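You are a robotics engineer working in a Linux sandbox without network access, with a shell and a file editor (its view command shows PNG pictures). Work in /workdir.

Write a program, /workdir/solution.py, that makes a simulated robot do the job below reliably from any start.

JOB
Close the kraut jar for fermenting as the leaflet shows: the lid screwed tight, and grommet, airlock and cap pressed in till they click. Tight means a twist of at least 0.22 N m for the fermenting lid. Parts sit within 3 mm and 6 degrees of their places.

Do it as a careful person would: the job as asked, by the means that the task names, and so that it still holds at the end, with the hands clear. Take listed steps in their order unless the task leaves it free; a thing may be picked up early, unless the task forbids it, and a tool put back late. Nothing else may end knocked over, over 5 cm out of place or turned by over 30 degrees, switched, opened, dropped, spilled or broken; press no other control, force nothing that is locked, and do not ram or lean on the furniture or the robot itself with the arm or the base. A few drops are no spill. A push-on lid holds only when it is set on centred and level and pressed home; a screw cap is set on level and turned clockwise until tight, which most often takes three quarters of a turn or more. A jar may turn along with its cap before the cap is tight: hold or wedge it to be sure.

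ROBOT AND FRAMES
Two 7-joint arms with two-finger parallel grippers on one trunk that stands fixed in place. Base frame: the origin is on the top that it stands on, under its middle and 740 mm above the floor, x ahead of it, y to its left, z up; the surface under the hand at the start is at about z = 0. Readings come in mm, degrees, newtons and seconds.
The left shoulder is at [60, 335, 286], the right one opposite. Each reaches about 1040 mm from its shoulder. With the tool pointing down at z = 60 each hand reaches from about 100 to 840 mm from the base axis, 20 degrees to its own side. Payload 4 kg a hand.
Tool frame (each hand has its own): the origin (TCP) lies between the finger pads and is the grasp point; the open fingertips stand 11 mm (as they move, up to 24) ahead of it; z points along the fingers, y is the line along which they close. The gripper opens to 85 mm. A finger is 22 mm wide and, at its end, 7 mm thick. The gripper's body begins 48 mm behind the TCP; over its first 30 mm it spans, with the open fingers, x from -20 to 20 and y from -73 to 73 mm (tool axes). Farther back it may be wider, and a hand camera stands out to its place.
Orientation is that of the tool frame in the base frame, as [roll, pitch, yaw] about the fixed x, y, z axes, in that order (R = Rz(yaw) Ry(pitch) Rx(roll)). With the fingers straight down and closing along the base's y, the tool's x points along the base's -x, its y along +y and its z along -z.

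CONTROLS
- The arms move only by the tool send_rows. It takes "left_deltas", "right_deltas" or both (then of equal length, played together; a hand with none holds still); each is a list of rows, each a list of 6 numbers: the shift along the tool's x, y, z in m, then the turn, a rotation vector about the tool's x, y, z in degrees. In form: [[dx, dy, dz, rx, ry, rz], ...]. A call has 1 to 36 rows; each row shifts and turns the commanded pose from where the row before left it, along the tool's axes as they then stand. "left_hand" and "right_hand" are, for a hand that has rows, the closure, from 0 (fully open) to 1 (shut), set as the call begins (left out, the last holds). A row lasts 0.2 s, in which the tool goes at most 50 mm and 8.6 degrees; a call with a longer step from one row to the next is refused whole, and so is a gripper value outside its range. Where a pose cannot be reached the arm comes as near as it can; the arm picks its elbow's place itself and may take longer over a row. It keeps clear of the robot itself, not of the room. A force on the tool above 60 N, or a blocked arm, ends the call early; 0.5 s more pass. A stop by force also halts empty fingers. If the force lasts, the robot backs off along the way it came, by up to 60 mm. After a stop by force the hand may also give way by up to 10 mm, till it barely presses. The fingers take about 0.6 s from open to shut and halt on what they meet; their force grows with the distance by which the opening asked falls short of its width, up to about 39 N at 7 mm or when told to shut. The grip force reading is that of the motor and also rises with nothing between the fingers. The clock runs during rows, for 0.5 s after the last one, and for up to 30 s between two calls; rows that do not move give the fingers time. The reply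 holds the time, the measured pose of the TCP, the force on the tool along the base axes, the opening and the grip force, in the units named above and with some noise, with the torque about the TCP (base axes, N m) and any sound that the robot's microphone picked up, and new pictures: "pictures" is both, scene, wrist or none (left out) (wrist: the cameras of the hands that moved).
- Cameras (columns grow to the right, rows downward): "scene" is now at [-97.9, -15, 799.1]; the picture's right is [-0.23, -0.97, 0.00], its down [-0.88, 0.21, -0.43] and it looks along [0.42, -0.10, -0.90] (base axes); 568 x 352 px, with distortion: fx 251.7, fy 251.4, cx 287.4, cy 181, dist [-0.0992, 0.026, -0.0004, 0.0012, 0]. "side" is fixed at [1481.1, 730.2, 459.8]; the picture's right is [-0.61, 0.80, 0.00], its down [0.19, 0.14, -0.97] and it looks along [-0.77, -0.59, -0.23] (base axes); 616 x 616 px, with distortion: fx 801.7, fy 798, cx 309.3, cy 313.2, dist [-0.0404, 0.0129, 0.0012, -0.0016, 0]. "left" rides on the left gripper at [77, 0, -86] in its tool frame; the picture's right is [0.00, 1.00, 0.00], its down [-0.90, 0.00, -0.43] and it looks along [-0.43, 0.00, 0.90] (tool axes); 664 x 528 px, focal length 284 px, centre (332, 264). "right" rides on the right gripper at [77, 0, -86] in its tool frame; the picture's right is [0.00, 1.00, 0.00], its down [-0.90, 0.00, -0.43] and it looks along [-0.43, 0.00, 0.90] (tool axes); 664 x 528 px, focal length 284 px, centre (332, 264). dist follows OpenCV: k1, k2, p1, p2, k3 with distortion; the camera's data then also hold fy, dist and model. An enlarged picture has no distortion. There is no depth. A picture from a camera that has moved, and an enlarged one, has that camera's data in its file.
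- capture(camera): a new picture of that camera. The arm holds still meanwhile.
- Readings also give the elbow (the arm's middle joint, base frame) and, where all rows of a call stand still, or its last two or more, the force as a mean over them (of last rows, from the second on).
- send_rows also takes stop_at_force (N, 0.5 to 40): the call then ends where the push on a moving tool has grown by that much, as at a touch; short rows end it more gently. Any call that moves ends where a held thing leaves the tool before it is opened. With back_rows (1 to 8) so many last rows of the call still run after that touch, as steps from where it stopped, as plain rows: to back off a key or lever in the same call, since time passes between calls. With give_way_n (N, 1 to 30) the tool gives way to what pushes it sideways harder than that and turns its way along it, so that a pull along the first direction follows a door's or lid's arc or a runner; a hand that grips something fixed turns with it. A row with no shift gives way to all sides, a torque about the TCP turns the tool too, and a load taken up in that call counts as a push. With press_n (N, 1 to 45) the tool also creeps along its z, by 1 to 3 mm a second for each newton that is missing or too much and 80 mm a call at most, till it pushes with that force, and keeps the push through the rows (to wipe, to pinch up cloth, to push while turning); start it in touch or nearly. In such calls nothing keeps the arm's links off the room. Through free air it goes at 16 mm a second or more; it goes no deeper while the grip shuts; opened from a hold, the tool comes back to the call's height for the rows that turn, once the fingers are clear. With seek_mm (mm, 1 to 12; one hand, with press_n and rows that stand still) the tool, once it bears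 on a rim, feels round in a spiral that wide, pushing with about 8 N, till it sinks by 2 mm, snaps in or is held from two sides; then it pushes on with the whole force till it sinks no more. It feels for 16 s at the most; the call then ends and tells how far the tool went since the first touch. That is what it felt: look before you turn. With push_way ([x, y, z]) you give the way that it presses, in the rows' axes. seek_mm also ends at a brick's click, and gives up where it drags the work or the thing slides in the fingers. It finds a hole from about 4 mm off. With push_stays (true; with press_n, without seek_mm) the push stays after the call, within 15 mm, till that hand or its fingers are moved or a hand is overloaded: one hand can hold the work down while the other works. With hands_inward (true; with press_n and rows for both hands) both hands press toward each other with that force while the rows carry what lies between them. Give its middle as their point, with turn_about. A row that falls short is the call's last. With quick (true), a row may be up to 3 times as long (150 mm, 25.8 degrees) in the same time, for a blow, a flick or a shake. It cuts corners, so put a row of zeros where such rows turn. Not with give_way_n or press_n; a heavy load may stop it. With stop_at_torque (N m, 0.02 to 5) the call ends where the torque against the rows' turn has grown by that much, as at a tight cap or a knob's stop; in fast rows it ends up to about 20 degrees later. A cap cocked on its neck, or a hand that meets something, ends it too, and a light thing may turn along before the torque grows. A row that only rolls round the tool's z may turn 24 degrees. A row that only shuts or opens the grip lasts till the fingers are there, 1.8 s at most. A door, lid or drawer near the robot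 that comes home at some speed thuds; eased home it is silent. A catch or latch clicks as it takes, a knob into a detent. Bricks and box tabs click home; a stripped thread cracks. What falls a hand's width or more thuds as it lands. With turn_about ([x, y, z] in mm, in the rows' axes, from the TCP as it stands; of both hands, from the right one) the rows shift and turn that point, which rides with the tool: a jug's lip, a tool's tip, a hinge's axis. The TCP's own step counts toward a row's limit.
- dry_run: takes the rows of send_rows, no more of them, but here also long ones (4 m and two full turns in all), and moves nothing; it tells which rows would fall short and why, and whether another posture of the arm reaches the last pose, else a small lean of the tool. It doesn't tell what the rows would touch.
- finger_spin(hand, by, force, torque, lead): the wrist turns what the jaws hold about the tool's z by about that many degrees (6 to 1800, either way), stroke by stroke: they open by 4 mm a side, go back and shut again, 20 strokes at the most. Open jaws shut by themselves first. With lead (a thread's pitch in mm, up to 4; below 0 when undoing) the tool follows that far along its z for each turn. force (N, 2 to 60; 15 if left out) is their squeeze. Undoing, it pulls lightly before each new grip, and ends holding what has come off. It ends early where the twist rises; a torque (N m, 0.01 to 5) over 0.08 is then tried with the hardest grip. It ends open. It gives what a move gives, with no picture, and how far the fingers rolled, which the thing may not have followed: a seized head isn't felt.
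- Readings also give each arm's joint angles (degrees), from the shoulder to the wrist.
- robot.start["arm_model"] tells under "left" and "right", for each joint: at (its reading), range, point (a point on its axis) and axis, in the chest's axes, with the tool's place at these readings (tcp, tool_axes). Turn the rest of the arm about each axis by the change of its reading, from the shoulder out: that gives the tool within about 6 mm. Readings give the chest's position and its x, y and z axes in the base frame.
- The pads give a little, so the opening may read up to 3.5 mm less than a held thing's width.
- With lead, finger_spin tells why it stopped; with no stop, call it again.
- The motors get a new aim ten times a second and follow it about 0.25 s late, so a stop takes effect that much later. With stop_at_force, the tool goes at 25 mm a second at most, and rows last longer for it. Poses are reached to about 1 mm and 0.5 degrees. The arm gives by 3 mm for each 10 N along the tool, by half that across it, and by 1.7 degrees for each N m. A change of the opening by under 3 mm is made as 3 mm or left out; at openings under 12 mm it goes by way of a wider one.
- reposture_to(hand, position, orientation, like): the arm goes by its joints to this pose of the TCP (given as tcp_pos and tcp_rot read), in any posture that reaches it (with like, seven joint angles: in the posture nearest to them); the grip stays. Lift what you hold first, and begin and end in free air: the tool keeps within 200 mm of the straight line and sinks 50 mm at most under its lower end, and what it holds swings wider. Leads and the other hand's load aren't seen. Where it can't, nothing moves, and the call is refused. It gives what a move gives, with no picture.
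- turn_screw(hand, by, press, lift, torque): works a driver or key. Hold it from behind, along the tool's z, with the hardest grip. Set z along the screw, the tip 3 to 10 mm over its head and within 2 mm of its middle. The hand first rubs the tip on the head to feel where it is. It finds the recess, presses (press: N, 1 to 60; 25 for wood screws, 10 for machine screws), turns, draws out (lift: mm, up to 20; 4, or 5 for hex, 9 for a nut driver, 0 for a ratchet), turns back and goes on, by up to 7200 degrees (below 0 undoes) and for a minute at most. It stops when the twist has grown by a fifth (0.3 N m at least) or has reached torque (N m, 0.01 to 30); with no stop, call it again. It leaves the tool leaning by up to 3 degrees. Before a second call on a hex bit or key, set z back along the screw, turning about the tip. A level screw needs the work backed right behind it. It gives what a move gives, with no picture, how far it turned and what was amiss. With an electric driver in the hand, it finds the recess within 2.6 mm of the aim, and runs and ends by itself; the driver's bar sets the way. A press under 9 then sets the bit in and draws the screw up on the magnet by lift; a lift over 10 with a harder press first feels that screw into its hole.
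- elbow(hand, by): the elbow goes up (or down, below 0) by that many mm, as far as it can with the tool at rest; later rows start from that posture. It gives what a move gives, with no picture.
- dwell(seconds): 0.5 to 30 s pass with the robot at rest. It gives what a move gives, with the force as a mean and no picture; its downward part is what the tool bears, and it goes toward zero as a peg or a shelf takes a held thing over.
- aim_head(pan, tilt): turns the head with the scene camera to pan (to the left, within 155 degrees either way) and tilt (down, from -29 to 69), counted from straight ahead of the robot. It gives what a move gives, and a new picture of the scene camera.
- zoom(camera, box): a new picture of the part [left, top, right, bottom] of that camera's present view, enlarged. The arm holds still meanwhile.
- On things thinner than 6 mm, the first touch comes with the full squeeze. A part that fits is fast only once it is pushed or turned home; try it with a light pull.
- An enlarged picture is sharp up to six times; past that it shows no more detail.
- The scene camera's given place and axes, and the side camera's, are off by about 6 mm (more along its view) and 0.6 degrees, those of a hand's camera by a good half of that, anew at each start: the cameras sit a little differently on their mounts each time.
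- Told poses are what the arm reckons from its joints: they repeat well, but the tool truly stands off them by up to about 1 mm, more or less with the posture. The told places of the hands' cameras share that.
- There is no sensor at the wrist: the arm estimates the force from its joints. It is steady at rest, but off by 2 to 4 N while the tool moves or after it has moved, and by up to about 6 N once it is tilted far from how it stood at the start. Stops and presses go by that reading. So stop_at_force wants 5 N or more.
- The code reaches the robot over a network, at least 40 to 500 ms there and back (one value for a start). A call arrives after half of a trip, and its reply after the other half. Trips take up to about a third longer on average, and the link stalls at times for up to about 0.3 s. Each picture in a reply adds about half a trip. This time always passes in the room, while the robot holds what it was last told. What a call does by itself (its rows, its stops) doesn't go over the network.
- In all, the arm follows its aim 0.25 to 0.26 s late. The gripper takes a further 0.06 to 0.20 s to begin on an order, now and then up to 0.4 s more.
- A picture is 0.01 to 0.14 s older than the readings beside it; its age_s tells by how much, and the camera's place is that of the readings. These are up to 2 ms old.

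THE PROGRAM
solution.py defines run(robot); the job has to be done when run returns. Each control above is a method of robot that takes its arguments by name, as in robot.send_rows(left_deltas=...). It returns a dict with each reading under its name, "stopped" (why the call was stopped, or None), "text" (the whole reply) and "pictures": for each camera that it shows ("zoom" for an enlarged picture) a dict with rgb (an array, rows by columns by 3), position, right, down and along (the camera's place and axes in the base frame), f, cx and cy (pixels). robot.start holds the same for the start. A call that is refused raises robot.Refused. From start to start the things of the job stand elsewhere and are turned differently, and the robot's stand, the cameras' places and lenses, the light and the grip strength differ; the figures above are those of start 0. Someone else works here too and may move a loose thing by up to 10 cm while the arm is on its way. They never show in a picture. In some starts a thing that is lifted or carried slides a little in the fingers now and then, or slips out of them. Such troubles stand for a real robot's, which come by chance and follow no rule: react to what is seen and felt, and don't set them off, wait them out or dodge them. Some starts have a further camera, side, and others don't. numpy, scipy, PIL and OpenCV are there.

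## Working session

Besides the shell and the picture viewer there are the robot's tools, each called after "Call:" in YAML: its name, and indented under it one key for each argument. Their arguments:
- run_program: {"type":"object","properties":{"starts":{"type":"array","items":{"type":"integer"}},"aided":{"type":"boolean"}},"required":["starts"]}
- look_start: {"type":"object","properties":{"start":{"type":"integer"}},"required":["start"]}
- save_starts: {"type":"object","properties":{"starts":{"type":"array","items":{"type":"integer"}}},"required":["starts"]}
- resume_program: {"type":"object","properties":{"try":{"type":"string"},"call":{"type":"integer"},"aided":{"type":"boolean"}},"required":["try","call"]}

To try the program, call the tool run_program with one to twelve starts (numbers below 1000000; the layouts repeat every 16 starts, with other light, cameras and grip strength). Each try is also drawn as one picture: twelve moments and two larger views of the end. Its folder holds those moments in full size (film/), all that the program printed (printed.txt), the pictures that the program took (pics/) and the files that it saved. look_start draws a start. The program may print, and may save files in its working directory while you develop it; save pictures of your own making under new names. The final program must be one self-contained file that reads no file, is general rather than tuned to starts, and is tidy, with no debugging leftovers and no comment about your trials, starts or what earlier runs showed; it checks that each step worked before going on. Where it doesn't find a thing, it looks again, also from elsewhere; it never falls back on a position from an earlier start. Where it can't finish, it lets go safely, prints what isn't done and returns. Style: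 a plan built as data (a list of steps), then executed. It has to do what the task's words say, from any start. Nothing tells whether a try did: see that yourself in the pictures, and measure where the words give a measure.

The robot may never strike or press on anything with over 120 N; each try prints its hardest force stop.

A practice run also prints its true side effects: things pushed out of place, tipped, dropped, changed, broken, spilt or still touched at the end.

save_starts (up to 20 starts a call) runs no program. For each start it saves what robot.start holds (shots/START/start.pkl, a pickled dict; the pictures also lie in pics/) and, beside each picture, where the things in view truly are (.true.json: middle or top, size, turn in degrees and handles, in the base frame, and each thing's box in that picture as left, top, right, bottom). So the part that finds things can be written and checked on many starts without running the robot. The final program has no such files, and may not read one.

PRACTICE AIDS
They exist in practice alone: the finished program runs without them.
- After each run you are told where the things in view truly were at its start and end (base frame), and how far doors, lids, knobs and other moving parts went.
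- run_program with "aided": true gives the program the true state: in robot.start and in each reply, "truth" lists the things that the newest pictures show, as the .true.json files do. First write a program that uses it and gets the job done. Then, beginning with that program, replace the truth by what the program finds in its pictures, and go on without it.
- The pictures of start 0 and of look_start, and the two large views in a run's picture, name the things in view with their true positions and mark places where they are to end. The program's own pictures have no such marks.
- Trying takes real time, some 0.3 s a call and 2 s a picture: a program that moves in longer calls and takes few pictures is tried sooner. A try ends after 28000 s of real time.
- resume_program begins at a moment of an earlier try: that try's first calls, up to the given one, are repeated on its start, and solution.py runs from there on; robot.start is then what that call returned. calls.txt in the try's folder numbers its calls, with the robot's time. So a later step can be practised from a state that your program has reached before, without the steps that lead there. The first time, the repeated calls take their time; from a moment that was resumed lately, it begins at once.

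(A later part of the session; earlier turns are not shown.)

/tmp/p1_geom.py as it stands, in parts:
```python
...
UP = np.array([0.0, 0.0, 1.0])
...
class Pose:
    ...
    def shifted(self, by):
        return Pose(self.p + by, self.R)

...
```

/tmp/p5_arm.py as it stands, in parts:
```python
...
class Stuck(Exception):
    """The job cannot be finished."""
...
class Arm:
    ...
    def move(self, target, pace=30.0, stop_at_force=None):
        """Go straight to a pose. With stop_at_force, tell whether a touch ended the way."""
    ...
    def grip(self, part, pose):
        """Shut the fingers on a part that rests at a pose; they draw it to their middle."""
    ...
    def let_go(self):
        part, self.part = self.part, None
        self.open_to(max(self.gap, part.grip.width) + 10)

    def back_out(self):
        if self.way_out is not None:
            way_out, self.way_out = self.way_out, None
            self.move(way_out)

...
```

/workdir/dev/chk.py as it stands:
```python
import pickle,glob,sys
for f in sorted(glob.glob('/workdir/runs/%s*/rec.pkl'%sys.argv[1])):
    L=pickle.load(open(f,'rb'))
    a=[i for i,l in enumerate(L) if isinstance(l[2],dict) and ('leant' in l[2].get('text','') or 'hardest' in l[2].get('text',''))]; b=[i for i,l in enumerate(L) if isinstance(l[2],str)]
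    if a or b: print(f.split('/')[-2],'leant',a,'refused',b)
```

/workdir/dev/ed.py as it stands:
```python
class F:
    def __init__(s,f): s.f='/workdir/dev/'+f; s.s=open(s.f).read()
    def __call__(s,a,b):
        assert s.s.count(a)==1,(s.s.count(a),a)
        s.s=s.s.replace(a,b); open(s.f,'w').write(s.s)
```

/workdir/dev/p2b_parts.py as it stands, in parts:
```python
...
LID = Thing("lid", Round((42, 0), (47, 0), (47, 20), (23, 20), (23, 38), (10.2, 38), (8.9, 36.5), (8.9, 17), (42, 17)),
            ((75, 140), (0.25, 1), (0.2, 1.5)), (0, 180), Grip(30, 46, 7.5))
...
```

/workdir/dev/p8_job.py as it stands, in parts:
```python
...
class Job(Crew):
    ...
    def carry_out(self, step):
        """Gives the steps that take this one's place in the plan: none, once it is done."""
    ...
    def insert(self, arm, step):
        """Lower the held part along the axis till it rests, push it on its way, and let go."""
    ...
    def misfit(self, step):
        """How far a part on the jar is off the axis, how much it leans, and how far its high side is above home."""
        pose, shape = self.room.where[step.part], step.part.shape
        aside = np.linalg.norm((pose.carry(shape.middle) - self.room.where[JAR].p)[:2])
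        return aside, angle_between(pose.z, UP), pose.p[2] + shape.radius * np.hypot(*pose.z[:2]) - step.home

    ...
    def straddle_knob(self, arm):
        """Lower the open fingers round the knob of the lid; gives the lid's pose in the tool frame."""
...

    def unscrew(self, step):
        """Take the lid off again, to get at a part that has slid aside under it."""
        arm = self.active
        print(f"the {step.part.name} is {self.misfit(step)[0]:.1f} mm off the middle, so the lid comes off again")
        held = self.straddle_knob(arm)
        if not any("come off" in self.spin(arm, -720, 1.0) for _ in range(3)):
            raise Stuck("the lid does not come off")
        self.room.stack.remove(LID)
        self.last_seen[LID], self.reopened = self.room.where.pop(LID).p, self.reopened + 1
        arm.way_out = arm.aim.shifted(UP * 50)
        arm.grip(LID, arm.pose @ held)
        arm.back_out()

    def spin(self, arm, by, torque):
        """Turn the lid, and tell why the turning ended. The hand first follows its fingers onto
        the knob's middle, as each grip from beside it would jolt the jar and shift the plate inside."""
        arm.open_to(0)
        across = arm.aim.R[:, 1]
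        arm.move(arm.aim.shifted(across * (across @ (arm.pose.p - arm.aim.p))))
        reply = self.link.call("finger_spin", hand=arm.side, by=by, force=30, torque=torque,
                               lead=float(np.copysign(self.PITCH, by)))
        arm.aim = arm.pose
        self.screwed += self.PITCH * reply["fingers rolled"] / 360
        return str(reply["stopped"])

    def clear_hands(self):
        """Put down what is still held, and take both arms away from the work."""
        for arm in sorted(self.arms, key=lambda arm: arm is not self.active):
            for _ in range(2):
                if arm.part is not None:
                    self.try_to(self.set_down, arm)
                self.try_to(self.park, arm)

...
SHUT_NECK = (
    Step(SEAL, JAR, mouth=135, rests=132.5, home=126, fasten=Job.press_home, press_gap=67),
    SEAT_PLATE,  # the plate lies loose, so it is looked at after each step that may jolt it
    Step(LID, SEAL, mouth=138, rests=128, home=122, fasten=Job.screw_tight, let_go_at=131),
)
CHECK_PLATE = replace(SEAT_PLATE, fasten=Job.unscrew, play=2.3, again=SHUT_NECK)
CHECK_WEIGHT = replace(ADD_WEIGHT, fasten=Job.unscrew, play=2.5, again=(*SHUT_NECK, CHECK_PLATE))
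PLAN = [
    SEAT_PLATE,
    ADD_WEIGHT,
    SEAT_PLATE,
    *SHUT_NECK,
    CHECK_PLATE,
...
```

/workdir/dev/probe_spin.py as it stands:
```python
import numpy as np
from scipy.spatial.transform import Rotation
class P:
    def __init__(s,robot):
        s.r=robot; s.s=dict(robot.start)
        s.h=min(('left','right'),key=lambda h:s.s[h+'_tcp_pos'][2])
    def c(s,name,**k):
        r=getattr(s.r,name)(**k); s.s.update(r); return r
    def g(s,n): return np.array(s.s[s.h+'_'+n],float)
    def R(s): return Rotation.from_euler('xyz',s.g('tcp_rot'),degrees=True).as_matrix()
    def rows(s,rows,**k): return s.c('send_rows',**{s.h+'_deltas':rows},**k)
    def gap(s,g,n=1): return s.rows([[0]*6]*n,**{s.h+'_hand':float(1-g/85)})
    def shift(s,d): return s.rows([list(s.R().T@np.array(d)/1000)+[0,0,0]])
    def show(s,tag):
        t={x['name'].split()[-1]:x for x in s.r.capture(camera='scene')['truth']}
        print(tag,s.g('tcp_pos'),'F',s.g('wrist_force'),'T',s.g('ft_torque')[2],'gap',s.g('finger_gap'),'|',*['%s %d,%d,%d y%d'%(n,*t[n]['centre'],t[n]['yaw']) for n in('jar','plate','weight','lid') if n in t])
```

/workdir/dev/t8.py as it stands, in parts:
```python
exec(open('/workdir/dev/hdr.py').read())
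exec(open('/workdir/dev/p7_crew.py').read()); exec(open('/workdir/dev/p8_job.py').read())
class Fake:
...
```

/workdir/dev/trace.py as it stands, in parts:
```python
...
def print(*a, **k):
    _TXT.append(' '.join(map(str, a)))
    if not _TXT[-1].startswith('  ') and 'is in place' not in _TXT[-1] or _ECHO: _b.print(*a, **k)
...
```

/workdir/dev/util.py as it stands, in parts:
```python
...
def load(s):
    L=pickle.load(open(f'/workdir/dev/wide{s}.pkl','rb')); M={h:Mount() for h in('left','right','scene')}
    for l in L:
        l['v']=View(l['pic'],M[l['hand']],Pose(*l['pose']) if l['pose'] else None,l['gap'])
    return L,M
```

Call:
run_program:
  starts: [198,199,200,201,202,203,204,205,206,207,208,209]

```text
start 198: the program ran to its end; ended at 647 s after 245 calls; force stops 0; side effects: none; picture: runs/074_start198/film.png
truly, at the start (base frame, mm): stemmed press plate middle [438.0, -156.0, 20.0], turned -120.0 degrees; stoneware weight middle [564.0, 8.0, 13.0], turned 100.0 degrees; lip seal middle [428.0, 220.0, 6.0], turned -47.0 degrees; airlock bell middle [119.0, 7.0, 16.0], turned 105.0 degrees; fermenting lid middle [799.0, -47.0, 19.0], turned 119.0 degrees; rubber grommet middle [128.0, 123.0, 10.0], turned 111.0 degrees; airlock cup middle [203.0, -110.0, 19.0], turned -168.0 degrees; airlock cap middle [199.0, 14.0, 7.0], turned 103.0 degrees; square kraut jar middle [438.0, -10.0, 68.0], turned 180.0 degrees; airlock block middle [278.0, -60.0, 12.0], turned 180.0 degrees; fermenting jar leaflet middle [731.0, -267.0, 133.0], turned 170.0 degrees
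truly, at the end (base frame, mm): stemmed press plate middle [440.0, -13.0, 105.0], turned -119.0 degrees; stoneware weight middle [440.0, -14.0, 102.0], turned 77.0 degrees; lip seal middle [438.0, -10.0, 132.0], turned -83.0 degrees; airlock bell middle [119.0, 7.0, 16.0], turned 105.0 degrees; fermenting lid middle [438.0, -10.0, 147.0], turned 141.0 degrees; rubber grommet middle [128.0, 123.0, 10.0], turned 111.0 degrees; airlock cup middle [203.0, -110.0, 19.0], turned -168.0 degrees; airlock cap middle [199.0, 14.0, 7.0], turned 103.0 degrees; airlock block middle [278.0, -60.0, 12.0], turned 180.0 degrees
seal: the seal left the fingers
the plate is 3.4 mm off the middle, so the lid comes off again
giving up: the lid does not come off
not done: plate, weight, grommet, cup, bell, cap
calls 246 robot t 647.0 cpu 66 heard []

start 199: the program ran to its end; ended at 722 s after 349 calls; force stops 0; side effects: none; picture: runs/074_start199/film.png
truly, at the start (base frame, mm): stemmed press plate middle [478.0, 188.0, 20.0], turned 165.0 degrees; stoneware weight middle [448.0, 100.0, 13.0], turned 160.0 degrees; lip seal middle [556.0, -165.0, 6.0], turned -84.0 degrees; airlock bell middle [412.0, -116.0, 16.0], turned -3.0 degrees; fermenting lid middle [698.0, -13.0, 19.0], turned 40.0 degrees; rubber grommet middle [360.0, -213.0, 10.0], turned 0.0 degrees; airlock cup middle [163.0, -17.0, 19.0], turned -70.0 degrees; airlock cap middle [353.0, 133.0, 7.0], turned -91.0 degrees; square kraut jar middle [438.0, -10.0, 68.0], turned 180.0 degrees; fermenting jar leaflet middle [627.0, -342.0, 133.0], turned -180.0 degrees; airlock block middle [278.0, -60.0, 12.0], turned 180.0 degrees
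truly, at the end (base frame, mm): stemmed press plate middle [439.0, -11.0, 105.0], turned 146.0 degrees; stoneware weight middle [438.0, -11.0, 102.0], turned 133.0 degrees; lip seal middle [438.0, -10.0, 132.0], turned -52.0 degrees; airlock bell middle [438.0, -11.0, 201.0], turned 25.0 degrees; fermenting lid middle [438.0, -10.0, 141.0], turned -129.0 degrees; rubber grommet middle [438.0, -10.0, 160.0], turned 30.0 degrees; airlock cup middle [438.0, -10.0, 185.0], turned -169.0 degrees; airlock cap middle [438.0, -10.0, 217.0], turned -106.0 degrees; airlock block middle [278.0, -60.0, 12.0], turned 180.0 degrees
the jar is closed
calls 350 robot t 722.4 cpu 71 heard [(228, 'snap'), (275, 'snap'), (340, 'snap')]

start 200: the program ran to its end; ended at 715 s after 356 calls; force stops 0; side effects: none; picture: runs/074_start200/film.png
truly, at the start (base frame, mm): stemmed press plate middle [463.0, 46.0, 20.0], turned -153.0 degrees; stoneware weight middle [512.0, -49.0, 13.0], turned 139.0 degrees; lip seal middle [656.0, 103.0, 6.0], turned -82.0 degrees; airlock bell middle [483.0, -127.0, 16.0], turned -52.0 degrees; fermenting lid middle [738.0, -147.0, 19.0], turned 36.0 degrees; rubber grommet middle [227.0, 30.0, 10.0], turned -104.0 degrees; airlock cup middle [400.0, 151.0, 19.0], turned -99.0 degrees; airlock cap middle [125.0, -40.0, 7.0], turned 16.0 degrees; square kraut jar middle [388.0, -60.0, 68.0], turned 180.0 degrees; fermenting jar leaflet middle [630.0, -360.0, 133.0], turned 179.0 degrees; airlock block middle [228.0, -110.0, 12.0], turned 180.0 degrees
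truly, at the end (base frame, mm): stemmed press plate middle [387.0, -60.0, 105.0], turned 147.0 degrees; stoneware weight middle [387.0, -60.0, 102.0], turned 149.0 degrees; lip seal middle [388.0, -61.0, 132.0], turned -111.0 degrees; airlock bell middle [388.0, -60.0, 201.0], turned -27.0 degrees; fermenting lid middle [388.0, -60.0, 141.0], turned -122.0 degrees; rubber grommet middle [388.0, -60.0, 160.0], turned -135.0 degrees; airlock cup middle [388.0, -60.0, 185.0], turned -171.0 degrees; airlock cap middle [388.0, -60.0, 217.0], turned 46.0 degrees; square kraut jar middle [388.0, -60.0, 68.0], turned -180.0 degrees; airlock block middle [228.0, -110.0, 12.0], turned 180.0 degrees
the jar is closed
calls 357 robot t 715.0 cpu 69 heard [(235, 'snap'), (281, 'snap'), (347, 'snap')]

start 201: the program ran to its end; ended at 848 s after 422 calls; force stops 0; side effects: none; picture: runs/074_start201/film.png
truly, at the start (base frame, mm): stemmed press plate middle [632.0, 79.0, 20.0], turned 158.0 degrees; stoneware weight middle [712.0, -92.0, 13.0], turned -164.0 degrees; lip seal middle [604.0, -54.0, 6.0], turned -88.0 degrees; airlock bell middle [238.0, -182.0, 16.0], turned 145.0 degrees; fermenting lid middle [840.0, -4.0, 19.0], turned -99.0 degrees; rubber grommet middle [519.0, -78.0, 10.0], turned 151.0 degrees; airlock cup middle [221.0, 39.0, 19.0], turned 109.0 degrees; airlock cap middle [219.0, -250.0, 7.0], turned -19.0 degrees; square kraut jar middle [438.0, -10.0, 68.0], turned 180.0 degrees; fermenting jar leaflet middle [636.0, -306.0, 133.0], turned 175.0 degrees; airlock block middle [278.0, -60.0, 12.0], turned 180.0 degrees
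truly, at the end (base frame, mm): stemmed press plate middle [439.0, -10.0, 105.0], turned 144.0 degrees; stoneware weight middle [439.0, -10.0, 102.0], turned -134.0 degrees; lip seal middle [438.0, -10.0, 132.0], turned -69.0 degrees; airlock bell middle [438.0, -10.0, 201.0], turned 177.0 degrees; fermenting lid middle [438.0, -10.0, 141.0], turned 39.0 degrees; rubber grommet middle [438.0, -10.0, 160.0], turned 165.0 degrees; airlock cup middle [438.0, -10.0, 185.0], turned 166.0 degrees; airlock cap middle [438.0, -10.0, 217.0], turned 11.0 degrees; airlock block middle [278.0, -60.0, 12.0], turned 180.0 degrees
lid: the fingers shut to 0 mm and not on the lid
lid: it is no longer where it was
lid: the lid left the fingers
the jar is closed
calls 423 robot t 847.8 cpu 77 heard [(299, 'snap'), (343, 'snap'), (413, 'snap')]

start 202: the program ran to its end; ended at 783 s after 377 calls; force stops 0; side effects: none; picture: runs/074_start202/film.png
truly, at the start (base frame, mm): stemmed press plate middle [719.0, 41.0, 20.0], turned 102.0 degrees; stoneware weight middle [455.0, 199.0, 13.0], turned -84.0 degrees; lip seal middle [383.0, -188.0, 6.0], turned 109.0 degrees; airlock bell middle [175.0, -31.0, 16.0], turned 90.0 degrees; fermenting lid middle [607.0, -126.0, 19.0], turned -14.0 degrees; rubber grommet middle [272.0, 116.0, 10.0], turned -62.0 degrees; airlock cup middle [362.0, 154.0, 19.0], turned -38.0 degrees; airlock cap middle [190.0, -145.0, 7.0], turned -159.0 degrees; square kraut jar middle [438.0, -10.0, 68.0], turned 180.0 degrees; airlock block middle [278.0, -60.0, 12.0], turned 180.0 degrees; fermenting jar leaflet middle [678.0, -340.0, 133.0], turned -178.0 degrees
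truly, at the end (base frame, mm): stemmed press plate middle [438.0, -10.0, 105.0], turned 72.0 degrees; stoneware weight middle [438.0, -10.0, 102.0], turned -101.0 degrees; lip seal middle [438.0, -10.0, 132.0], turned -178.0 degrees; airlock bell middle [438.0, -10.0, 201.0], turned 120.0 degrees; fermenting lid middle [438.0, -10.0, 141.0], turned 174.0 degrees; rubber grommet middle [438.0, -10.0, 160.0], turned -78.0 degrees; airlock cup middle [438.0, -10.0, 185.0], turned -173.0 degrees; airlock cap middle [438.0, -10.0, 217.0], turned -115.0 degrees; airlock block middle [278.0, -60.0, 12.0], turned 180.0 degrees
the jar is closed
calls 378 robot t 783.3 cpu 78 heard [(252, 'snap'), (299, 'snap'), (368, 'snap')]

start 203: the program ran to its end; ended at 924 s after 418 calls; force stops 0; side effects: none; picture: runs/074_start203/film.png
truly, at the start (base frame, mm): stemmed press plate middle [695.0, -134.0, 20.0], turned 90.0 degrees; stoneware weight middle [689.0, 34.0, 13.0], turned 22.0 degrees; lip seal middle [481.0, -123.0, 6.0], turned 91.0 degrees; airlock bell middle [596.0, 96.0, 16.0], turned 51.0 degrees; fermenting lid middle [747.0, 169.0, 19.0], turned -163.0 degrees; rubber grommet middle [383.0, 204.0, 10.0], turned 141.0 degrees; airlock cup middle [180.0, -26.0, 19.0], turned 136.0 degrees; airlock cap middle [314.0, -146.0, 7.0], turned 98.0 degrees; square kraut jar middle [438.0, -10.0, 68.0], turned 180.0 degrees; airlock block middle [278.0, -60.0, 12.0], turned 180.0 degrees
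truly, at the end (base frame, mm): stemmed press plate middle [437.0, -9.0, 105.0], turned 101.0 degrees; stoneware weight middle [436.0, -9.0, 102.0], turned -10.0 degrees; lip seal middle [437.0, -10.0, 132.0], turned 76.0 degrees; airlock bell middle [438.0, -10.0, 201.0], turned 30.0 degrees; fermenting lid middle [438.0, -10.0, 141.0], turned -20.0 degrees; rubber grommet middle [438.0, -10.0, 160.0], turned 122.0 degrees; airlock cup middle [438.0, -10.0, 185.0], turned -163.0 degrees; airlock cap middle [438.0, -10.0, 217.0], turned 55.0 degrees
weight: the weight left the fingers
weight: the fingers shut to 0 mm and not on the weight
weight: it is no longer where it was
weight: the weight left the fingers
the jar is closed
calls 419 robot t 924.4 cpu 83 heard [(294, 'snap'), (341, 'snap'), (409, 'snap')]

start 204: the program ran to its end; ended at 797 s after 413 calls; force stops 0; side effects: none; picture: runs/074_start204/film.png
truly, at the start (base frame, mm): stemmed press plate middle [495.0, 187.0, 20.0], turned -19.0 degrees; stoneware weight middle [678.0, 12.0, 13.0], turned 11.0 degrees; lip seal middle [454.0, -146.0, 6.0], turned -91.0 degrees; airlock bell middle [246.0, 190.0, 16.0], turned -154.0 degrees; fermenting lid middle [705.0, -109.0, 19.0], turned -46.0 degrees; rubber grommet middle [548.0, 109.0, 10.0], turned 31.0 degrees; airlock cup middle [574.0, 41.0, 19.0], turned 120.0 degrees; airlock cap middle [331.0, 75.0, 7.0], turned -90.0 degrees; square kraut jar middle [438.0, -10.0, 68.0], turned 180.0 degrees; airlock block middle [278.0, -60.0, 12.0], turned 180.0 degrees
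truly, at the end (base frame, mm): stemmed press plate middle [436.0, -10.0, 105.0], turned -33.0 degrees; stoneware weight middle [436.0, -10.0, 102.0], turned 34.0 degrees; lip seal middle [438.0, -11.0, 132.0], turned -59.0 degrees; airlock bell middle [438.0, -10.0, 201.0], turned 177.0 degrees; fermenting lid middle [438.0, -10.0, 141.0], turned 157.0 degrees; rubber grommet middle [438.0, -10.0, 160.0], turned 17.0 degrees; airlock cup middle [438.0, -10.0, 185.0], turned -89.0 degrees; airlock cap middle [438.0, -10.0, 217.0], turned -90.0 degrees; airlock block middle [278.0, -60.0, 12.0], turned 180.0 degrees
lid: the fingers shut to 0 mm and not on the lid
lid: it is no longer where it was
cap: it stands on a rim
cap: it stands on a rim
the jar is closed
calls 414 robot t 797.2 cpu 86 heard [(268, 'snap'), (317, 'snap'), (404, 'snap')]

start 205: the program ran to its end; ended at 820 s after 383 calls; force stops 0; side effects: none; picture: runs/074_start205/film.png
truly, at the start (base frame, mm): stemmed press plate middle [666.0, 54.0, 20.0], turned 161.0 degrees; stoneware weight middle [503.0, 92.0, 13.0], turned 45.0 degrees; lip seal middle [576.0, -128.0, 6.0], turned 11.0 degrees; airlock bell middle [216.0, -130.0, 16.0], turned -98.0 degrees; fermenting lid middle [737.0, -148.0, 19.0], turned -112.0 degrees; rubber grommet middle [404.0, -137.0, 10.0], turned -148.0 degrees; airlock cup middle [304.0, 40.0, 19.0], turned -174.0 degrees; airlock cap middle [244.0, 175.0, 7.0], turned 25.0 degrees; fermenting jar leaflet middle [661.0, -338.0, 133.0], turned 179.0 degrees; square kraut jar middle [438.0, -10.0, 68.0], turned 180.0 degrees; airlock block middle [278.0, -60.0, 12.0], turned 180.0 degrees
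truly, at the end (base frame, mm): stemmed press plate middle [438.0, -11.0, 105.0], turned 159.0 degrees; stoneware weight middle [438.0, -11.0, 102.0], turned 72.0 degrees; lip seal middle [438.0, -10.0, 132.0], turned 42.0 degrees; airlock bell middle [439.0, -12.0, 201.0], turned -52.0 degrees; fermenting lid middle [438.0, -10.0, 141.0], turned 88.0 degrees; rubber grommet middle [438.0, -10.0, 160.0], turned -133.0 degrees; airlock cup middle [438.0, -10.0, 185.0], turned 161.0 degrees; airlock cap middle [438.0, -10.0, 217.0], turned -5.0 degrees; airlock block middle [278.0, -60.0, 12.0], turned 180.0 degrees
the jar is closed
calls 384 robot t 820.1 cpu 75 heard [(254, 'snap'), (305, 'snap'), (374, 'snap')]

start 206: the program ran to its end; ended at 853 s after 366 calls; force stops 0; side effects: none; picture: runs/074_start206/film.png
truly, at the start (base frame, mm): stemmed press plate middle [620.0, -36.0, 20.0], turned 2.0 degrees; stoneware weight middle [304.0, 61.0, 13.0], turned 65.0 degrees; lip seal middle [565.0, 182.0, 6.0], turned 5.0 degrees; airlock bell middle [198.0, -37.0, 16.0], turned 165.0 degrees; fermenting lid middle [787.0, -192.0, 19.0], turned 149.0 degrees; rubber grommet middle [367.0, -142.0, 10.0], turned -101.0 degrees; airlock cup middle [458.0, 74.0, 19.0], turned 142.0 degrees; airlock cap middle [91.0, -73.0, 7.0], turned 170.0 degrees; square kraut jar middle [388.0, -60.0, 68.0], turned 180.0 degrees; fermenting jar leaflet middle [550.0, -376.0, 133.0], turned -180.0 degrees; airlock block middle [228.0, -110.0, 12.0], turned 180.0 degrees
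truly, at the end (base frame, mm): stemmed press plate middle [388.0, -61.0, 105.0], turned 17.0 degrees; stoneware weight middle [388.0, -61.0, 102.0], turned 18.0 degrees; lip seal middle [388.0, -61.0, 132.0], turned -25.0 degrees; airlock bell middle [388.0, -60.0, 201.0], turned -165.0 degrees; fermenting lid middle [388.0, -61.0, 141.0], turned -8.0 degrees; rubber grommet middle [388.0, -61.0, 160.0], turned -74.0 degrees; airlock cup middle [388.0, -61.0, 185.0], turned 153.0 degrees; airlock cap middle [388.0, -61.0, 217.0], turned -116.0 degrees; fermenting jar leaflet middle [550.0, -376.0, 133.0], turned -180.0 degrees; square kraut jar middle [388.0, -61.0, 68.0], turned -180.0 degrees; airlock block middle [228.0, -110.0, 12.0], turned 180.0 degrees
the jar is closed
calls 367 robot t 852.6 cpu 83 heard [(236, 'snap'), (289, 'snap'), (357, 'snap')]

start 207: the program ran to its end; ended at 867 s after 419 calls; force stops 0; side effects: none; picture: runs/074_start207/film.png
truly, at the start (base frame, mm): stemmed press plate middle [274.0, 81.0, 20.0], turned -86.0 degrees; stoneware weight middle [460.0, 66.0, 13.0], turned 168.0 degrees; lip seal middle [568.0, -48.0, 6.0], turned -157.0 degrees; airlock bell middle [344.0, 27.0, 16.0], turned -165.0 degrees; fermenting lid middle [639.0, 99.0, 19.0], turned -28.0 degrees; rubber grommet middle [279.0, -287.0, 10.0], turned 126.0 degrees; airlock cup middle [182.0, 11.0, 19.0], turned 163.0 degrees; airlock cap middle [349.0, -214.0, 7.0], turned -102.0 degrees; square kraut jar middle [388.0, -60.0, 68.0], turned 180.0 degrees; airlock block middle [228.0, -110.0, 12.0], turned 180.0 degrees
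truly, at the end (base frame, mm): stemmed press plate middle [389.0, -61.0, 105.0], turned -115.0 degrees; stoneware weight middle [389.0, -61.0, 102.0], turned 170.0 degrees; lip seal middle [388.0, -60.0, 132.0], turned 174.0 degrees; airlock bell middle [388.0, -61.0, 201.0], turned 166.0 degrees; fermenting lid middle [388.0, -60.0, 141.0], turned -150.0 degrees; rubber grommet middle [388.0, -60.0, 160.0], turned 151.0 degrees; airlock cup middle [388.0, -60.0, 185.0], turned 154.0 degrees; airlock cap middle [388.0, -60.0, 217.0], turned -21.0 degrees; square kraut jar middle [388.0, -60.0, 68.0], turned -178.0 degrees; airlock block middle [228.0, -110.0, 12.0], turned 180.0 degrees
lid: the lid left the fingers
lid: the lid left the fingers
the jar is closed
calls 420 robot t 867.1 cpu 84 heard [(164, 'thud'), (287, 'snap'), (343, 'snap'), (410, 'snap')]

start 208: the program ran to its end; ended at 763 s after 386 calls; force stops 0; side effects: none; picture: runs/074_start208/film.png
truly, at the start (base frame, mm): stemmed press plate middle [653.0, 164.0, 20.0], turned -170.0 degrees; stoneware weight middle [666.0, -51.0, 13.0], turned -132.0 degrees; lip seal middle [470.0, -209.0, 6.0], turned 5.0 degrees; airlock bell middle [284.0, -23.0, 16.0], turned -47.0 degrees; fermenting lid middle [547.0, -61.0, 19.0], turned 113.0 degrees; rubber grommet middle [29.0, -151.0, 10.0], turned -166.0 degrees; airlock cup middle [479.0, 106.0, 19.0], turned 65.0 degrees; airlock cap middle [180.0, 49.0, 7.0], turned -87.0 degrees; square kraut jar middle [388.0, -60.0, 68.0], turned 180.0 degrees; fermenting jar leaflet middle [576.0, -380.0, 133.0], turned 177.0 degrees; airlock block middle [228.0, -110.0, 12.0], turned 180.0 degrees
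truly, at the end (base frame, mm): stemmed press plate middle [389.0, -60.0, 105.0], turned 165.0 degrees; stoneware weight middle [390.0, -60.0, 102.0], turned -120.0 degrees; lip seal middle [388.0, -61.0, 132.0], turned 96.0 degrees; airlock bell middle [388.0, -60.0, 201.0], turned -18.0 degrees; fermenting lid middle [388.0, -60.0, 141.0], turned -58.0 degrees; rubber grommet middle [388.0, -60.0, 160.0], turned -92.0 degrees; airlock cup middle [388.0, -60.0, 185.0], turned -173.0 degrees; airlock cap middle [388.0, -60.0, 217.0], turned -117.0 degrees; square kraut jar middle [388.0, -60.0, 68.0], turned -178.0 degrees; fermenting jar leaflet middle [576.0, -380.0, 133.0], turned 177.0 degrees; airlock block middle [228.0, -110.0, 12.0], turned 180.0 degrees
the jar is closed
calls 387 robot t 763.1 cpu 80 heard [(255, 'snap'), (308, 'snap'), (377, 'snap')]

start 209: the program ran to its end; ended at 809 s after 368 calls; force stops 0; side effects: none; picture: runs/074_start209/film.png
truly, at the start (base frame, mm): stemmed press plate middle [340.0, 56.0, 20.0], turned -13.0 degrees; stoneware weight middle [661.0, -137.0, 13.0], turned -99.0 degrees; lip seal middle [500.0, -100.0, 6.0], turned -97.0 degrees; airlock bell middle [422.0, -159.0, 16.0], turned -86.0 degrees; fermenting lid middle [543.0, 99.0, 19.0], turned -13.0 degrees; rubber grommet middle [190.0, -6.0, 10.0], turned -88.0 degrees; airlock cup middle [256.0, -43.0, 19.0], turned -64.0 degrees; airlock cap middle [110.0, 119.0, 7.0], turned -154.0 degrees; square kraut jar middle [388.0, -60.0, 68.0], turned 180.0 degrees; airlock block middle [228.0, -110.0, 12.0], turned 180.0 degrees; fermenting jar leaflet middle [646.0, -382.0, 133.0], turned -179.0 degrees
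truly, at the end (base frame, mm): stemmed press plate middle [388.0, -60.0, 105.0], turned -42.0 degrees; stoneware weight middle [388.0, -60.0, 102.0], turned -67.0 degrees; lip seal middle [388.0, -60.0, 132.0], turned -81.0 degrees; airlock bell middle [387.0, -60.0, 201.0], turned -59.0 degrees; fermenting lid middle [388.0, -60.0, 141.0], turned 145.0 degrees; rubber grommet middle [388.0, -60.0, 160.0], turned -89.0 degrees; airlock cup middle [388.0, -60.0, 185.0], turned 136.0 degrees; airlock cap middle [388.0, -60.0, 217.0], turned 161.0 degrees; square kraut jar middle [388.0, -60.0, 68.0], turned -179.0 degrees; airlock block middle [228.0, -110.0, 12.0], turned 180.0 degrees
the jar is closed
calls 369 robot t 809.1 cpu 73 heard [(243, 'snap'), (289, 'snap'), (358, 'snap')]
```

```bash
cd /workdir; tail -28 runs/074_start198/trace.txt | cut -c1-300; grep -H "under lid" runs/074_*/trace.txt | sed -E 's/runs.074_start([0-9]+).*under lid/\1/' | tr -s ' ' | tr '\n' ';'; python - <<'E'
import pickle
L=pickle.load(open('runs/074_start198/rec.pkl','rb'))
print()
for i,(n,k,r) in enumerate(L):
    if n=='finger_spin': print(i,k,{x:r[x] for x in r if x in('fingers rolled','strokes','stopped','heard')},[r[k['hand']+'_'+x] for x in('tcp_pos','finger_gap','wrist_force','ft_torque')])
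E
python dev/chk.py 074
```

```text
     #165 send_rows press 9 [438.3, -12.1, 158.2] F [0.9, -0.7, 7.6] gap 67.5   
     #166 send_rows press 18 [437.9, -12.4, 154.7] F [1.7, -1.2, 18.0] gap 68.7   
     #167 send_rows press 27 [438.1, -12.0, 154.4] F [2.0, -1.3, 27.2] gap 69.6   
     #168 send_rows press 16.2 [438.1, -12.2, 155.0] F [1.3, -0.9, 16.2] gap 68.4   
     #169 send_rows press 6 [438.3, -12.3, 155.4] F [1.4, -1.7, 5.0] gap 67.2   
     #170 send_rows [437.7, -11.6, 195.6] F [-0.9, 1.4, -0.4] gap 66.9   stopped in row 2 (left hand): the held thing left the tool; the commanded pose is now the 
  #176 t394 inspect seal 0.82 [438.  -11.9 126.8] tilt 0.2 from jar [ 0.1 -0.2]
the seal is in place
  #181 t401 inspect plate 0.80 [438.6 -12.3  85.8] tilt 0.3 from jar [ 0.7 -0.6]
the plate is in place
  #181 t401 plan lid right cost 25 lean 15 open 64 [22. 64.  0. 34.  2. 67. -7.]
  #186 t411 measure right lid 0.95 [799.9 -48.3   0. ] tilt 0.0 change [-1. -1.  0.]
  #189 t418 grip lid 45.9 40.9 [798.6 -48.6  47.4] [-11.    0.   46.1]
  #193 t424 in hand lid 0.87 slid [-0.4  0.6 -0.2] tipped [-0.  0. -0.] gap 45.9
  #195 t426 measure right seal 0.80 [438.9 -11.3 126.4] tilt 0.4 change [ 0.2 -0.3 -0.4]
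  #198 t429 in hand lid 0.86 slid [0.4 0.3 0.2] tipped [-0.  0. -0.] gap 45.9 seat [0. 0. 0.]
  #207 t443 inspect lid 0.86 [438.7 -10.9 127.6] tilt 0.3 from jar [ 0.1 -0.1]
     #213 finger_spin [438.0, -10.2, 172.1] F [-0.6, -0.4, -0.5] gap 68.4  90.0 
     #216 finger_spin [437.9, -10.6, 167.3] F [0.6, 0.2, 0.5] gap 68.7  442.0 the twist at the wrist rose to the torque asked for
  #223 t520 inspect lid 0.78 [438.4 -11.5 121.8] tilt 0.5 from jar [-0.1 -0.7]
the lid is in place
  #230 t531 under lid plate [ 1.4 -3.1]
the plate is 3.4 mm off the middle, so the lid comes off again
     #237 finger_spin [438.3, -9.8, 173.1] F [0.1, -0.4, 0.2] gap 67.5  -578.0 the twist at the wrist rose to the torque asked for
     #240 finger_spin [438.2, -10.2, 173.0] F [0.2, -0.8, 0.8] gap 67.5  -21.0 the twist at the wrist rose to the torque asked for
     #243 finger_spin [438.6, -10.7, 173.2] F [0.1, -0.1, 0.7] gap 68.4  -10.0 the twist at the wrist rose to the torque asked for
giving up: the lid does not come off
not done: plate, weight, grommet, cup, bell, cap
198 plate [ 1.4 -3.1];199 plate [ 0.6 -0.4];199 weight [ 0.3 -1. ];200 plate [-0.3 0.1];200 weight [-0.6 0.1];201 plate [0.9 0.6];201 weight [1. 0.4];202 plate [0.2 0. ];202 weight [-0.1 0.1];203 plate [-0.4 0.6];203 weight [-1.3 1.1];204 plate [-2.1 0.3];204 weight [-2.3 0.1];205 plate [-0.1 -0.6];205 weight [ 0.2 -0.7];206 plate [ 0.1 -0.5];206 weight [ 0.3 -0.3];207 plate [ 0.7 -0.8];207 weight [ 0.6 -0.8];208 plate [0.7 0.3];208 weight [ 1.5 -0.2];209 plate [0.3 0.3];209 weight [-0.3 0.4];
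213 {'hand': 'right', 'by': 90, 'force': 30, 'torque': 0.45, 'lead': 4.0} {'stopped': None, 'fingers rolled': 90.0, 'strokes': 2} [[438.0, -10.2, 172.1], 68.4, [-0.6, -0.4, -0.5], [-0.03, -0.01, 0.2]]
216 {'hand': 'right', 'by': 720, 'force': 30, 'torque': 0.45, 'lead': 4.0} {'stopped': 'the twist at the wrist rose to the torque asked for', 'fingers rolled': 442.0, 'strokes': 5} [[437.9, -10.6, 167.3], 68.7, [0.6, 0.2, 0.5], [-0.03, 0.21, 0.27]]
237 {'hand': 'right', 'by': -720, 'force': 30, 'torque': 1.0, 'lead': -4.0} {'stopped': 'the twist at the wrist rose to the torque asked for', 'fingers rolled': -578.0, 'strokes': 6} [[438.3, -9.8, 173.1], 67.5, [0.1, -0.4, 0.2], [0.21, 0.06, 0.22]]
240 {'hand': 'right', 'by': -720, 'force': 30, 'torque': 1.0, 'lead': -4.0} {'stopped': 'the twist at the wrist rose to the torque asked for', 'fingers rolled': -21.0, 'strokes': 2} [[438.2, -10.2, 173.0], 67.5, [0.2, -0.8, 0.8], [0.03, 0.01, 0.15]]
243 {'hand': 'right', 'by': -720, 'force': 30, 'torque': 1.0, 'lead': -4.0} {'stopped': 'the twist at the wrist rose to the torque asked for', 'fingers rolled': -10.0, 'strokes': 2} [[438.6, -10.7, 173.2], 68.4, [0.1, -0.1, 0.7], [0.03, 0.26, 0.27]]
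```

```bash
cd /workdir; cat dev/probe_spin.py > solution.py; cat >> solution.py <<'E'
def run(robot):
    p=P(robot)
    def show(tag):
        t={x['name'].split()[-1]:x for x in robot.capture(camera='scene')['truth']}
        print(tag,p.g('tcp_pos'),'F',p.g('wrist_force'),'T',p.g('ft_torque')[2],'gap',p.g('finger_gap'),'|',*['%s %d,%d,%d y%d t%d'%(n,*t[n]['centre'],t[n]['yaw'],t[n]['tilt']) for n in('jar','seal','lid') if n in t])
    show('start'); p.gap(0,3); show('shut')
    for i in range(7):
        r=p.rows([[0,0,-0.0015,0,0,0]]+[[0]*6]*3); show('up %s %s'%(r['stopped'],r.get('heard')))
        if abs(p.g('wrist_force')[2])>14: break
E
```

```text
(no output)
```

Call:
resume_program:
  try: "074_start198"
  call: 237
  aided: true

```text
start 198: the program ran to its end; ended at 622 s after 17 calls; force stops 0; side effects: kraut lid is still touched; picture: runs/075_start198/film.png
truly, at the start (base frame, mm): stemmed press plate middle [438.0, -156.0, 20.0], turned -120.0 degrees; stoneware weight middle [564.0, 8.0, 13.0], turned 100.0 degrees; lip seal middle [428.0, 220.0, 6.0], turned -47.0 degrees; airlock bell middle [119.0, 7.0, 16.0], turned 105.0 degrees; fermenting lid middle [799.0, -47.0, 19.0], turned 119.0 degrees; rubber grommet middle [128.0, 123.0, 10.0], turned 111.0 degrees; airlock cup middle [203.0, -110.0, 19.0], turned -168.0 degrees; airlock cap middle [199.0, 14.0, 7.0], turned 103.0 degrees; square kraut jar middle [438.0, -10.0, 68.0], turned 180.0 degrees; airlock block middle [278.0, -60.0, 12.0], turned 180.0 degrees; fermenting jar leaflet middle [731.0, -267.0, 133.0], turned 170.0 degrees
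truly, at the end (base frame, mm): stemmed press plate middle [440.0, -13.0, 105.0], turned -119.0 degrees; stoneware weight middle [440.0, -14.0, 102.0], turned 77.0 degrees; lip seal middle [438.0, -10.0, 132.0], turned -83.0 degrees; airlock bell middle [119.0, 7.0, 16.0], turned 105.0 degrees; fermenting lid middle [438.0, -10.0, 157.0], turned 145.0 degrees; rubber grommet middle [128.0, 123.0, 10.0], turned 111.0 degrees; airlock cup middle [203.0, -110.0, 19.0], turned -168.0 degrees; airlock cap middle [199.0, 14.0, 7.0], turned 103.0 degrees; square kraut jar middle [438.0, -10.0, 68.0], turned -178.0 degrees; airlock block middle [278.0, -60.0, 12.0], turned 180.0 degrees; fermenting jar leaflet middle [731.0, -267.0, 133.0], turned 170.0 degrees
start [438.3 -10.  173.3] F [ 0.1 -0.4  0.2] T 0.22 gap 67.5 | jar 438,-10,68 y-178 t0 seal 438,-10,132 y-83 t0 lid 438,-10,147 y145 t0
shut [438.3 -10.  173.4] F [ 0.3 -0.6  0.5] T 0.21 gap 45.6 | jar 438,-10,68 y-178 t0 seal 438,-10,132 y-83 t0 lid 438,-10,147 y145 t0
up None None [438.3 -10.  173.4] F [ 0.5 -0.1 -2.6] T 0.21 gap 45.6 | jar 438,-10,68 y-178 t0 seal 438,-10,132 y-83 t0 lid 438,-10,147 y145 t0
up None None [438.1  -9.8 176.1] F [-0.6 -0.2 -0.6] T 0.18 gap 45.6 | jar 438,-10,68 y-178 t0 seal 438,-10,132 y-83 t0 lid 438,-10,150 y145 t0
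up None None [438.1  -9.8 177.6] F [-0.4 -0.2 -0.7] T -0.03 gap 45.6 | jar 438,-10,68 y-178 t0 seal 438,-10,132 y-83 t0 lid 438,-10,151 y145 t0
up None None [438.1 -10.3 179.3] F [-0.1  0.  -0.5] T -0.08 gap 45.6 | jar 438,-10,68 y-178 t0 seal 438,-10,132 y-83 t0 lid 438,-10,153 y145 t0
up None None [438.1 -10.  180.1] F [-0.2  0.2 -0.6] T 0.01 gap 45.6 | jar 438,-10,68 y-178 t0 seal 438,-10,132 y-83 t0 lid 438,-10,154 y145 t0
up None None [438.  -10.2 182.1] F [-0.4  0.1 -0.2] T 0.22 gap 45.6 | jar 438,-10,68 y-178 t0 seal 438,-10,132 y-83 t0 lid 438,-10,156 y145 t0
up None None [438.1 -10.2 183.6] F [-0.2  0.5 -0.1] T 0.21 gap 45.6 | jar 438,-10,68 y-178 t0 seal 438,-10,132 y-83 t0 lid 438,-10,157 y145 t0
```

```bash
cd /workdir; python - <<'E'
import sys
sys.path.insert(0,'dev')
from ed import F
j=F('p8_job.py')
a=j.s.index('    def unscrew(self'); b=j.s.index('    def spin(self')
j.s=j.s[:a]+'''    def unscrew(self, step):
        """Take the lid off again, to get at a part that has slid aside under it.
        At the top of the thread the lid comes away by itself, or it stops there and yields to a light pull."""
        arm = self.active
        print(f"the {step.part.name} is {self.misfit(step)[0]:.1f} mm off the middle, so the lid comes off again")
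        held = self.straddle_knob(arm)
        self.spin(arm, -180, 1.0)
        for torque in (0.25, 0.5, 1.0):
            ending = self.spin(arm, -720, torque)
            if "come off" in ending or ("rose to the torque" in ending and self.screwed < 1):
                break
        else:
            raise Stuck("the lid does not come off")
        self.room.stack.remove(LID)
        self.last_seen[LID], self.reopened = self.room.where.pop(LID).p, self.reopened + 1
        arm.way_out = arm.aim.shifted(UP * 50)
        arm.grip(LID, arm.pose @ held)
        if arm.move(arm.aim.shifted(UP * 10), pace=2, stop_at_force=8):
            arm.let_go()
            raise Stuck("the lid does not come off")
        arm.back_out()

'''+j.s[b:]
open(j.f,'w').write(j.s)
E
cat > /tmp/b4.py <<'E'
def probe(job,robot):
    job.screwed=5.9
    left=PLAN[6:8]
    try:
        while left: left[:1]=job.carry_out(left[0])
        for k in range(2):
            job.unscrew(CHECK_PLATE); left=[*SHUT_NECK,CHECK_PLATE,CHECK_WEIGHT]
            while left: left[:1]=job.carry_out(left[0])
    except Stuck as e: print(e)
    job.clear_hands()
E
python dev/mkresume.py 074_start198 223 /tmp/b4.py
```

```text
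2114 /workdir/solution.py
```

Call:
resume_program:
  try: "074_start198"
  call: 223
  aided: true

```text
start 198: the program ran to its end; ended at 624 s after 24 calls; force stops 0; side effects: none; picture: runs/076_start198/film.png
truly, at the start (base frame, mm): stemmed press plate middle [438.0, -156.0, 20.0], turned -120.0 degrees; stoneware weight middle [564.0, 8.0, 13.0], turned 100.0 degrees; lip seal middle [428.0, 220.0, 6.0], turned -47.0 degrees; airlock bell middle [119.0, 7.0, 16.0], turned 105.0 degrees; fermenting lid middle [799.0, -47.0, 19.0], turned 119.0 degrees; rubber grommet middle [128.0, 123.0, 10.0], turned 111.0 degrees; airlock cup middle [203.0, -110.0, 19.0], turned -168.0 degrees; airlock cap middle [199.0, 14.0, 7.0], turned 103.0 degrees; square kraut jar middle [438.0, -10.0, 68.0], turned 180.0 degrees; airlock block middle [278.0, -60.0, 12.0], turned 180.0 degrees; fermenting jar leaflet middle [731.0, -267.0, 133.0], turned 170.0 degrees
truly, at the end (base frame, mm): stemmed press plate middle [440.0, -13.0, 105.0], turned -118.0 degrees; stoneware weight middle [440.0, -14.0, 102.0], turned 78.0 degrees; lip seal middle [438.0, -10.0, 132.0], turned -83.0 degrees; airlock bell middle [119.0, 7.0, 16.0], turned 105.0 degrees; fermenting lid middle [438.0, -10.0, 147.0], turned 143.0 degrees; rubber grommet middle [128.0, 123.0, 10.0], turned 111.0 degrees; airlock cup middle [203.0, -110.0, 19.0], turned -168.0 degrees; airlock cap middle [199.0, 14.0, 7.0], turned 103.0 degrees; airlock block middle [278.0, -60.0, 12.0], turned 180.0 degrees
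the plate is 3.4 mm off the middle, so the lid comes off again
the lid does not come off
calls 25 robot t 623.4 cpu 1 heard []
```

```bash
cd /workdir; cut -c1-260 runs/076_start198/trace.txt; python - <<'E'
import pickle
L=pickle.load(open('runs/076_start198/rec.pkl','rb'))
for i,(n,k,r) in enumerate(L):
    if n=='finger_spin': print(i,k,{x:r[x] for x in r if x in('fingers rolled','strokes','stopped','heard')},[(x['centre'],x['yaw']) for x in r.get('truth',[]) if 'lid' in x['name'] or 'kraut jar' in x['name']])
E
```

```text
  #1 TRUTH jar 438,-11,68 plate 439,-14,105 weight 440,-14,102
  #9 t531 under lid plate [ 1.4 -3.1]
the plate is 3.4 mm off the middle, so the lid comes off again
  #14 TRUTH jar 438,-10,68 weight 439,-14,102
  #16 TRUTH plate 440,-13,105 weight 440,-14,102
     #16 finger_spin [439.0, -9.1, 170.0] F [0.9, 0.2, 0.4] gap 67.5  -180.0 
     #19 finger_spin [437.9, -9.9, 175.3] F [0.5, 0.9, 0.0] gap 68.4  -381.0 the twist at the wrist rose to the torque asked for
  #20 t617 grip lid 46.5 40.5 [438.   -9.9 175.5] [-0.   0.2 45.7]
     #21 send_rows [438.0, -9.9, 175.4] F [0.8, 0.8, 0.6] gap 46.5   stopped in row 4 (right hand): the force on the tool changed by as much as was asked; the 
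the lid does not come off
16 {'hand': 'right', 'by': -180, 'force': 30, 'torque': 1.0, 'lead': -4.0} {'stopped': None, 'fingers rolled': -180.0, 'strokes': 2} [([438.0, -10.0, 143.0], 123.0), ([438.0, -10.0, 68.0], -178.0)]
19 {'hand': 'right', 'by': -720, 'force': 30, 'torque': 0.25, 'lead': -4.0} {'stopped': 'the twist at the wrist rose to the torque asked for', 'fingers rolled': -381.0, 'strokes': 5} [([438.0, -10.0, 147.0], 143.0), ([438.0, -10.0, 68.0], -178.0)]
```

```bash
cd /workdir; tail -8 runs/076_start198/calls.txt; cat dev/probe_spin.py > solution.py; cat >> solution.py <<'E'
def run(robot):
    p=P(robot)
    def show(tag):
        t={x['name'].split()[-1]:x for x in robot.capture(camera='scene')['truth']}
        print(tag,p.g('tcp_pos'),'rot',p.g('tcp_rot')[2],'F',p.g('wrist_force'),'T',p.g('ft_torque')[2],'gap',p.g('finger_gap'),'|',*['%s %d,%d,%d y%d t%d'%(n,*t[n]['centre'],t[n]['yaw'],t[n]['tilt']) for n in('jar','lid') if n in t])
    show('start'); z0=p.g('tcp_pos')[2]
    for i in range(5):
        r=p.rows([[0,0,-0.0015,0,0,0]]+[[0]*6]*3); show('up %s %s'%(r['stopped'],r.get('heard')))
        if abs(p.g('wrist_force')[2])>7: break
    for i in range(5):
        if p.g('tcp_pos')[2]>z0+3.5: break
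        r=p.rows([[0,0,0,0,0,-4]]+[[0]*6]*3); show('turn %s %s'%(r['stopped'],r.get('heard')))
E
```

```text
240 556.4 s send_rows
241 557.2 s send_rows
242 615.3 s finger_spin
243 617.1 s send_rows
244 618.5 s send_rows
245 619.7 s send_rows
246 620.8 s send_rows
247 623.4 s reposture_to
```

Call:
resume_program:
  try: "076_start198"
  call: 243
  aided: true

```text
start 198: the program ran to its end; ended at 626 s after 11 calls; force stops 0; side effects: kraut lid is still touched; picture: runs/077_start198/film.png
truly, at the start (base frame, mm): stemmed press plate middle [438.0, -156.0, 20.0], turned -120.0 degrees; stoneware weight middle [564.0, 8.0, 13.0], turned 100.0 degrees; lip seal middle [428.0, 220.0, 6.0], turned -47.0 degrees; airlock bell middle [119.0, 7.0, 16.0], turned 105.0 degrees; fermenting lid middle [799.0, -47.0, 19.0], turned 119.0 degrees; rubber grommet middle [128.0, 123.0, 10.0], turned 111.0 degrees; airlock cup middle [203.0, -110.0, 19.0], turned -168.0 degrees; airlock cap middle [199.0, 14.0, 7.0], turned 103.0 degrees; square kraut jar middle [438.0, -10.0, 68.0], turned 180.0 degrees; airlock block middle [278.0, -60.0, 12.0], turned 180.0 degrees; fermenting jar leaflet middle [731.0, -267.0, 133.0], turned 170.0 degrees
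truly, at the end (base frame, mm): stemmed press plate middle [440.0, -13.0, 105.0], turned -118.0 degrees; stoneware weight middle [440.0, -14.0, 102.0], turned 78.0 degrees; airlock bell middle [119.0, 7.0, 16.0], turned 105.0 degrees; fermenting lid middle [438.0, -10.0, 154.0], turned 143.0 degrees; rubber grommet middle [128.0, 123.0, 10.0], turned 111.0 degrees; airlock cup middle [203.0, -110.0, 19.0], turned -168.0 degrees; airlock cap middle [199.0, 14.0, 7.0], turned 103.0 degrees; square kraut jar middle [438.0, -10.0, 68.0], turned -178.0 degrees; airlock block middle [278.0, -60.0, 12.0], turned 180.0 degrees; fermenting jar leaflet middle [731.0, -267.0, 133.0], turned 170.0 degrees
start [438.1 -10.1 175.6] rot 74.4 F [0.6 1.  0.1] T 0.13 gap 46.5 | jar 438,-10,68 y-178 t0 lid 438,-10,147 y143 t0
up None None [438.1 -10.1 175.6] rot 74.4 F [ 0.9  1.3 -2.8] T 0.13 gap 46.5 | jar 438,-10,68 y-178 t0 lid 438,-10,147 y143 t0
up None None [438.1  -9.9 178.2] rot 74.4 F [0.5 0.7 0.1] T 0.15 gap 46.5 | jar 438,-10,68 y-178 t0 lid 438,-10,150 y143 t0
up None None [437.9 -10.2 180.1] rot 74.4 F [-0.8  0.2 -0.2] T 0.0 gap 46.5 | jar 438,-10,68 y-178 t0 lid 438,-10,152 y143 t0
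up None None [437.9 -10.1 181.7] rot 74.4 F [-0.7 -0.1 -0.1] T -0.11 gap 46.5 | jar 438,-10,68 y-178 t0 lid 438,-10,153 y143 t0
up None None [438.  -10.1 182.4] rot 74.4 F [-0.4 -0.3 -0.2] T 0.05 gap 46.5 | jar 438,-10,68 y-178 t0 lid 438,-10,154 y143 t0
```

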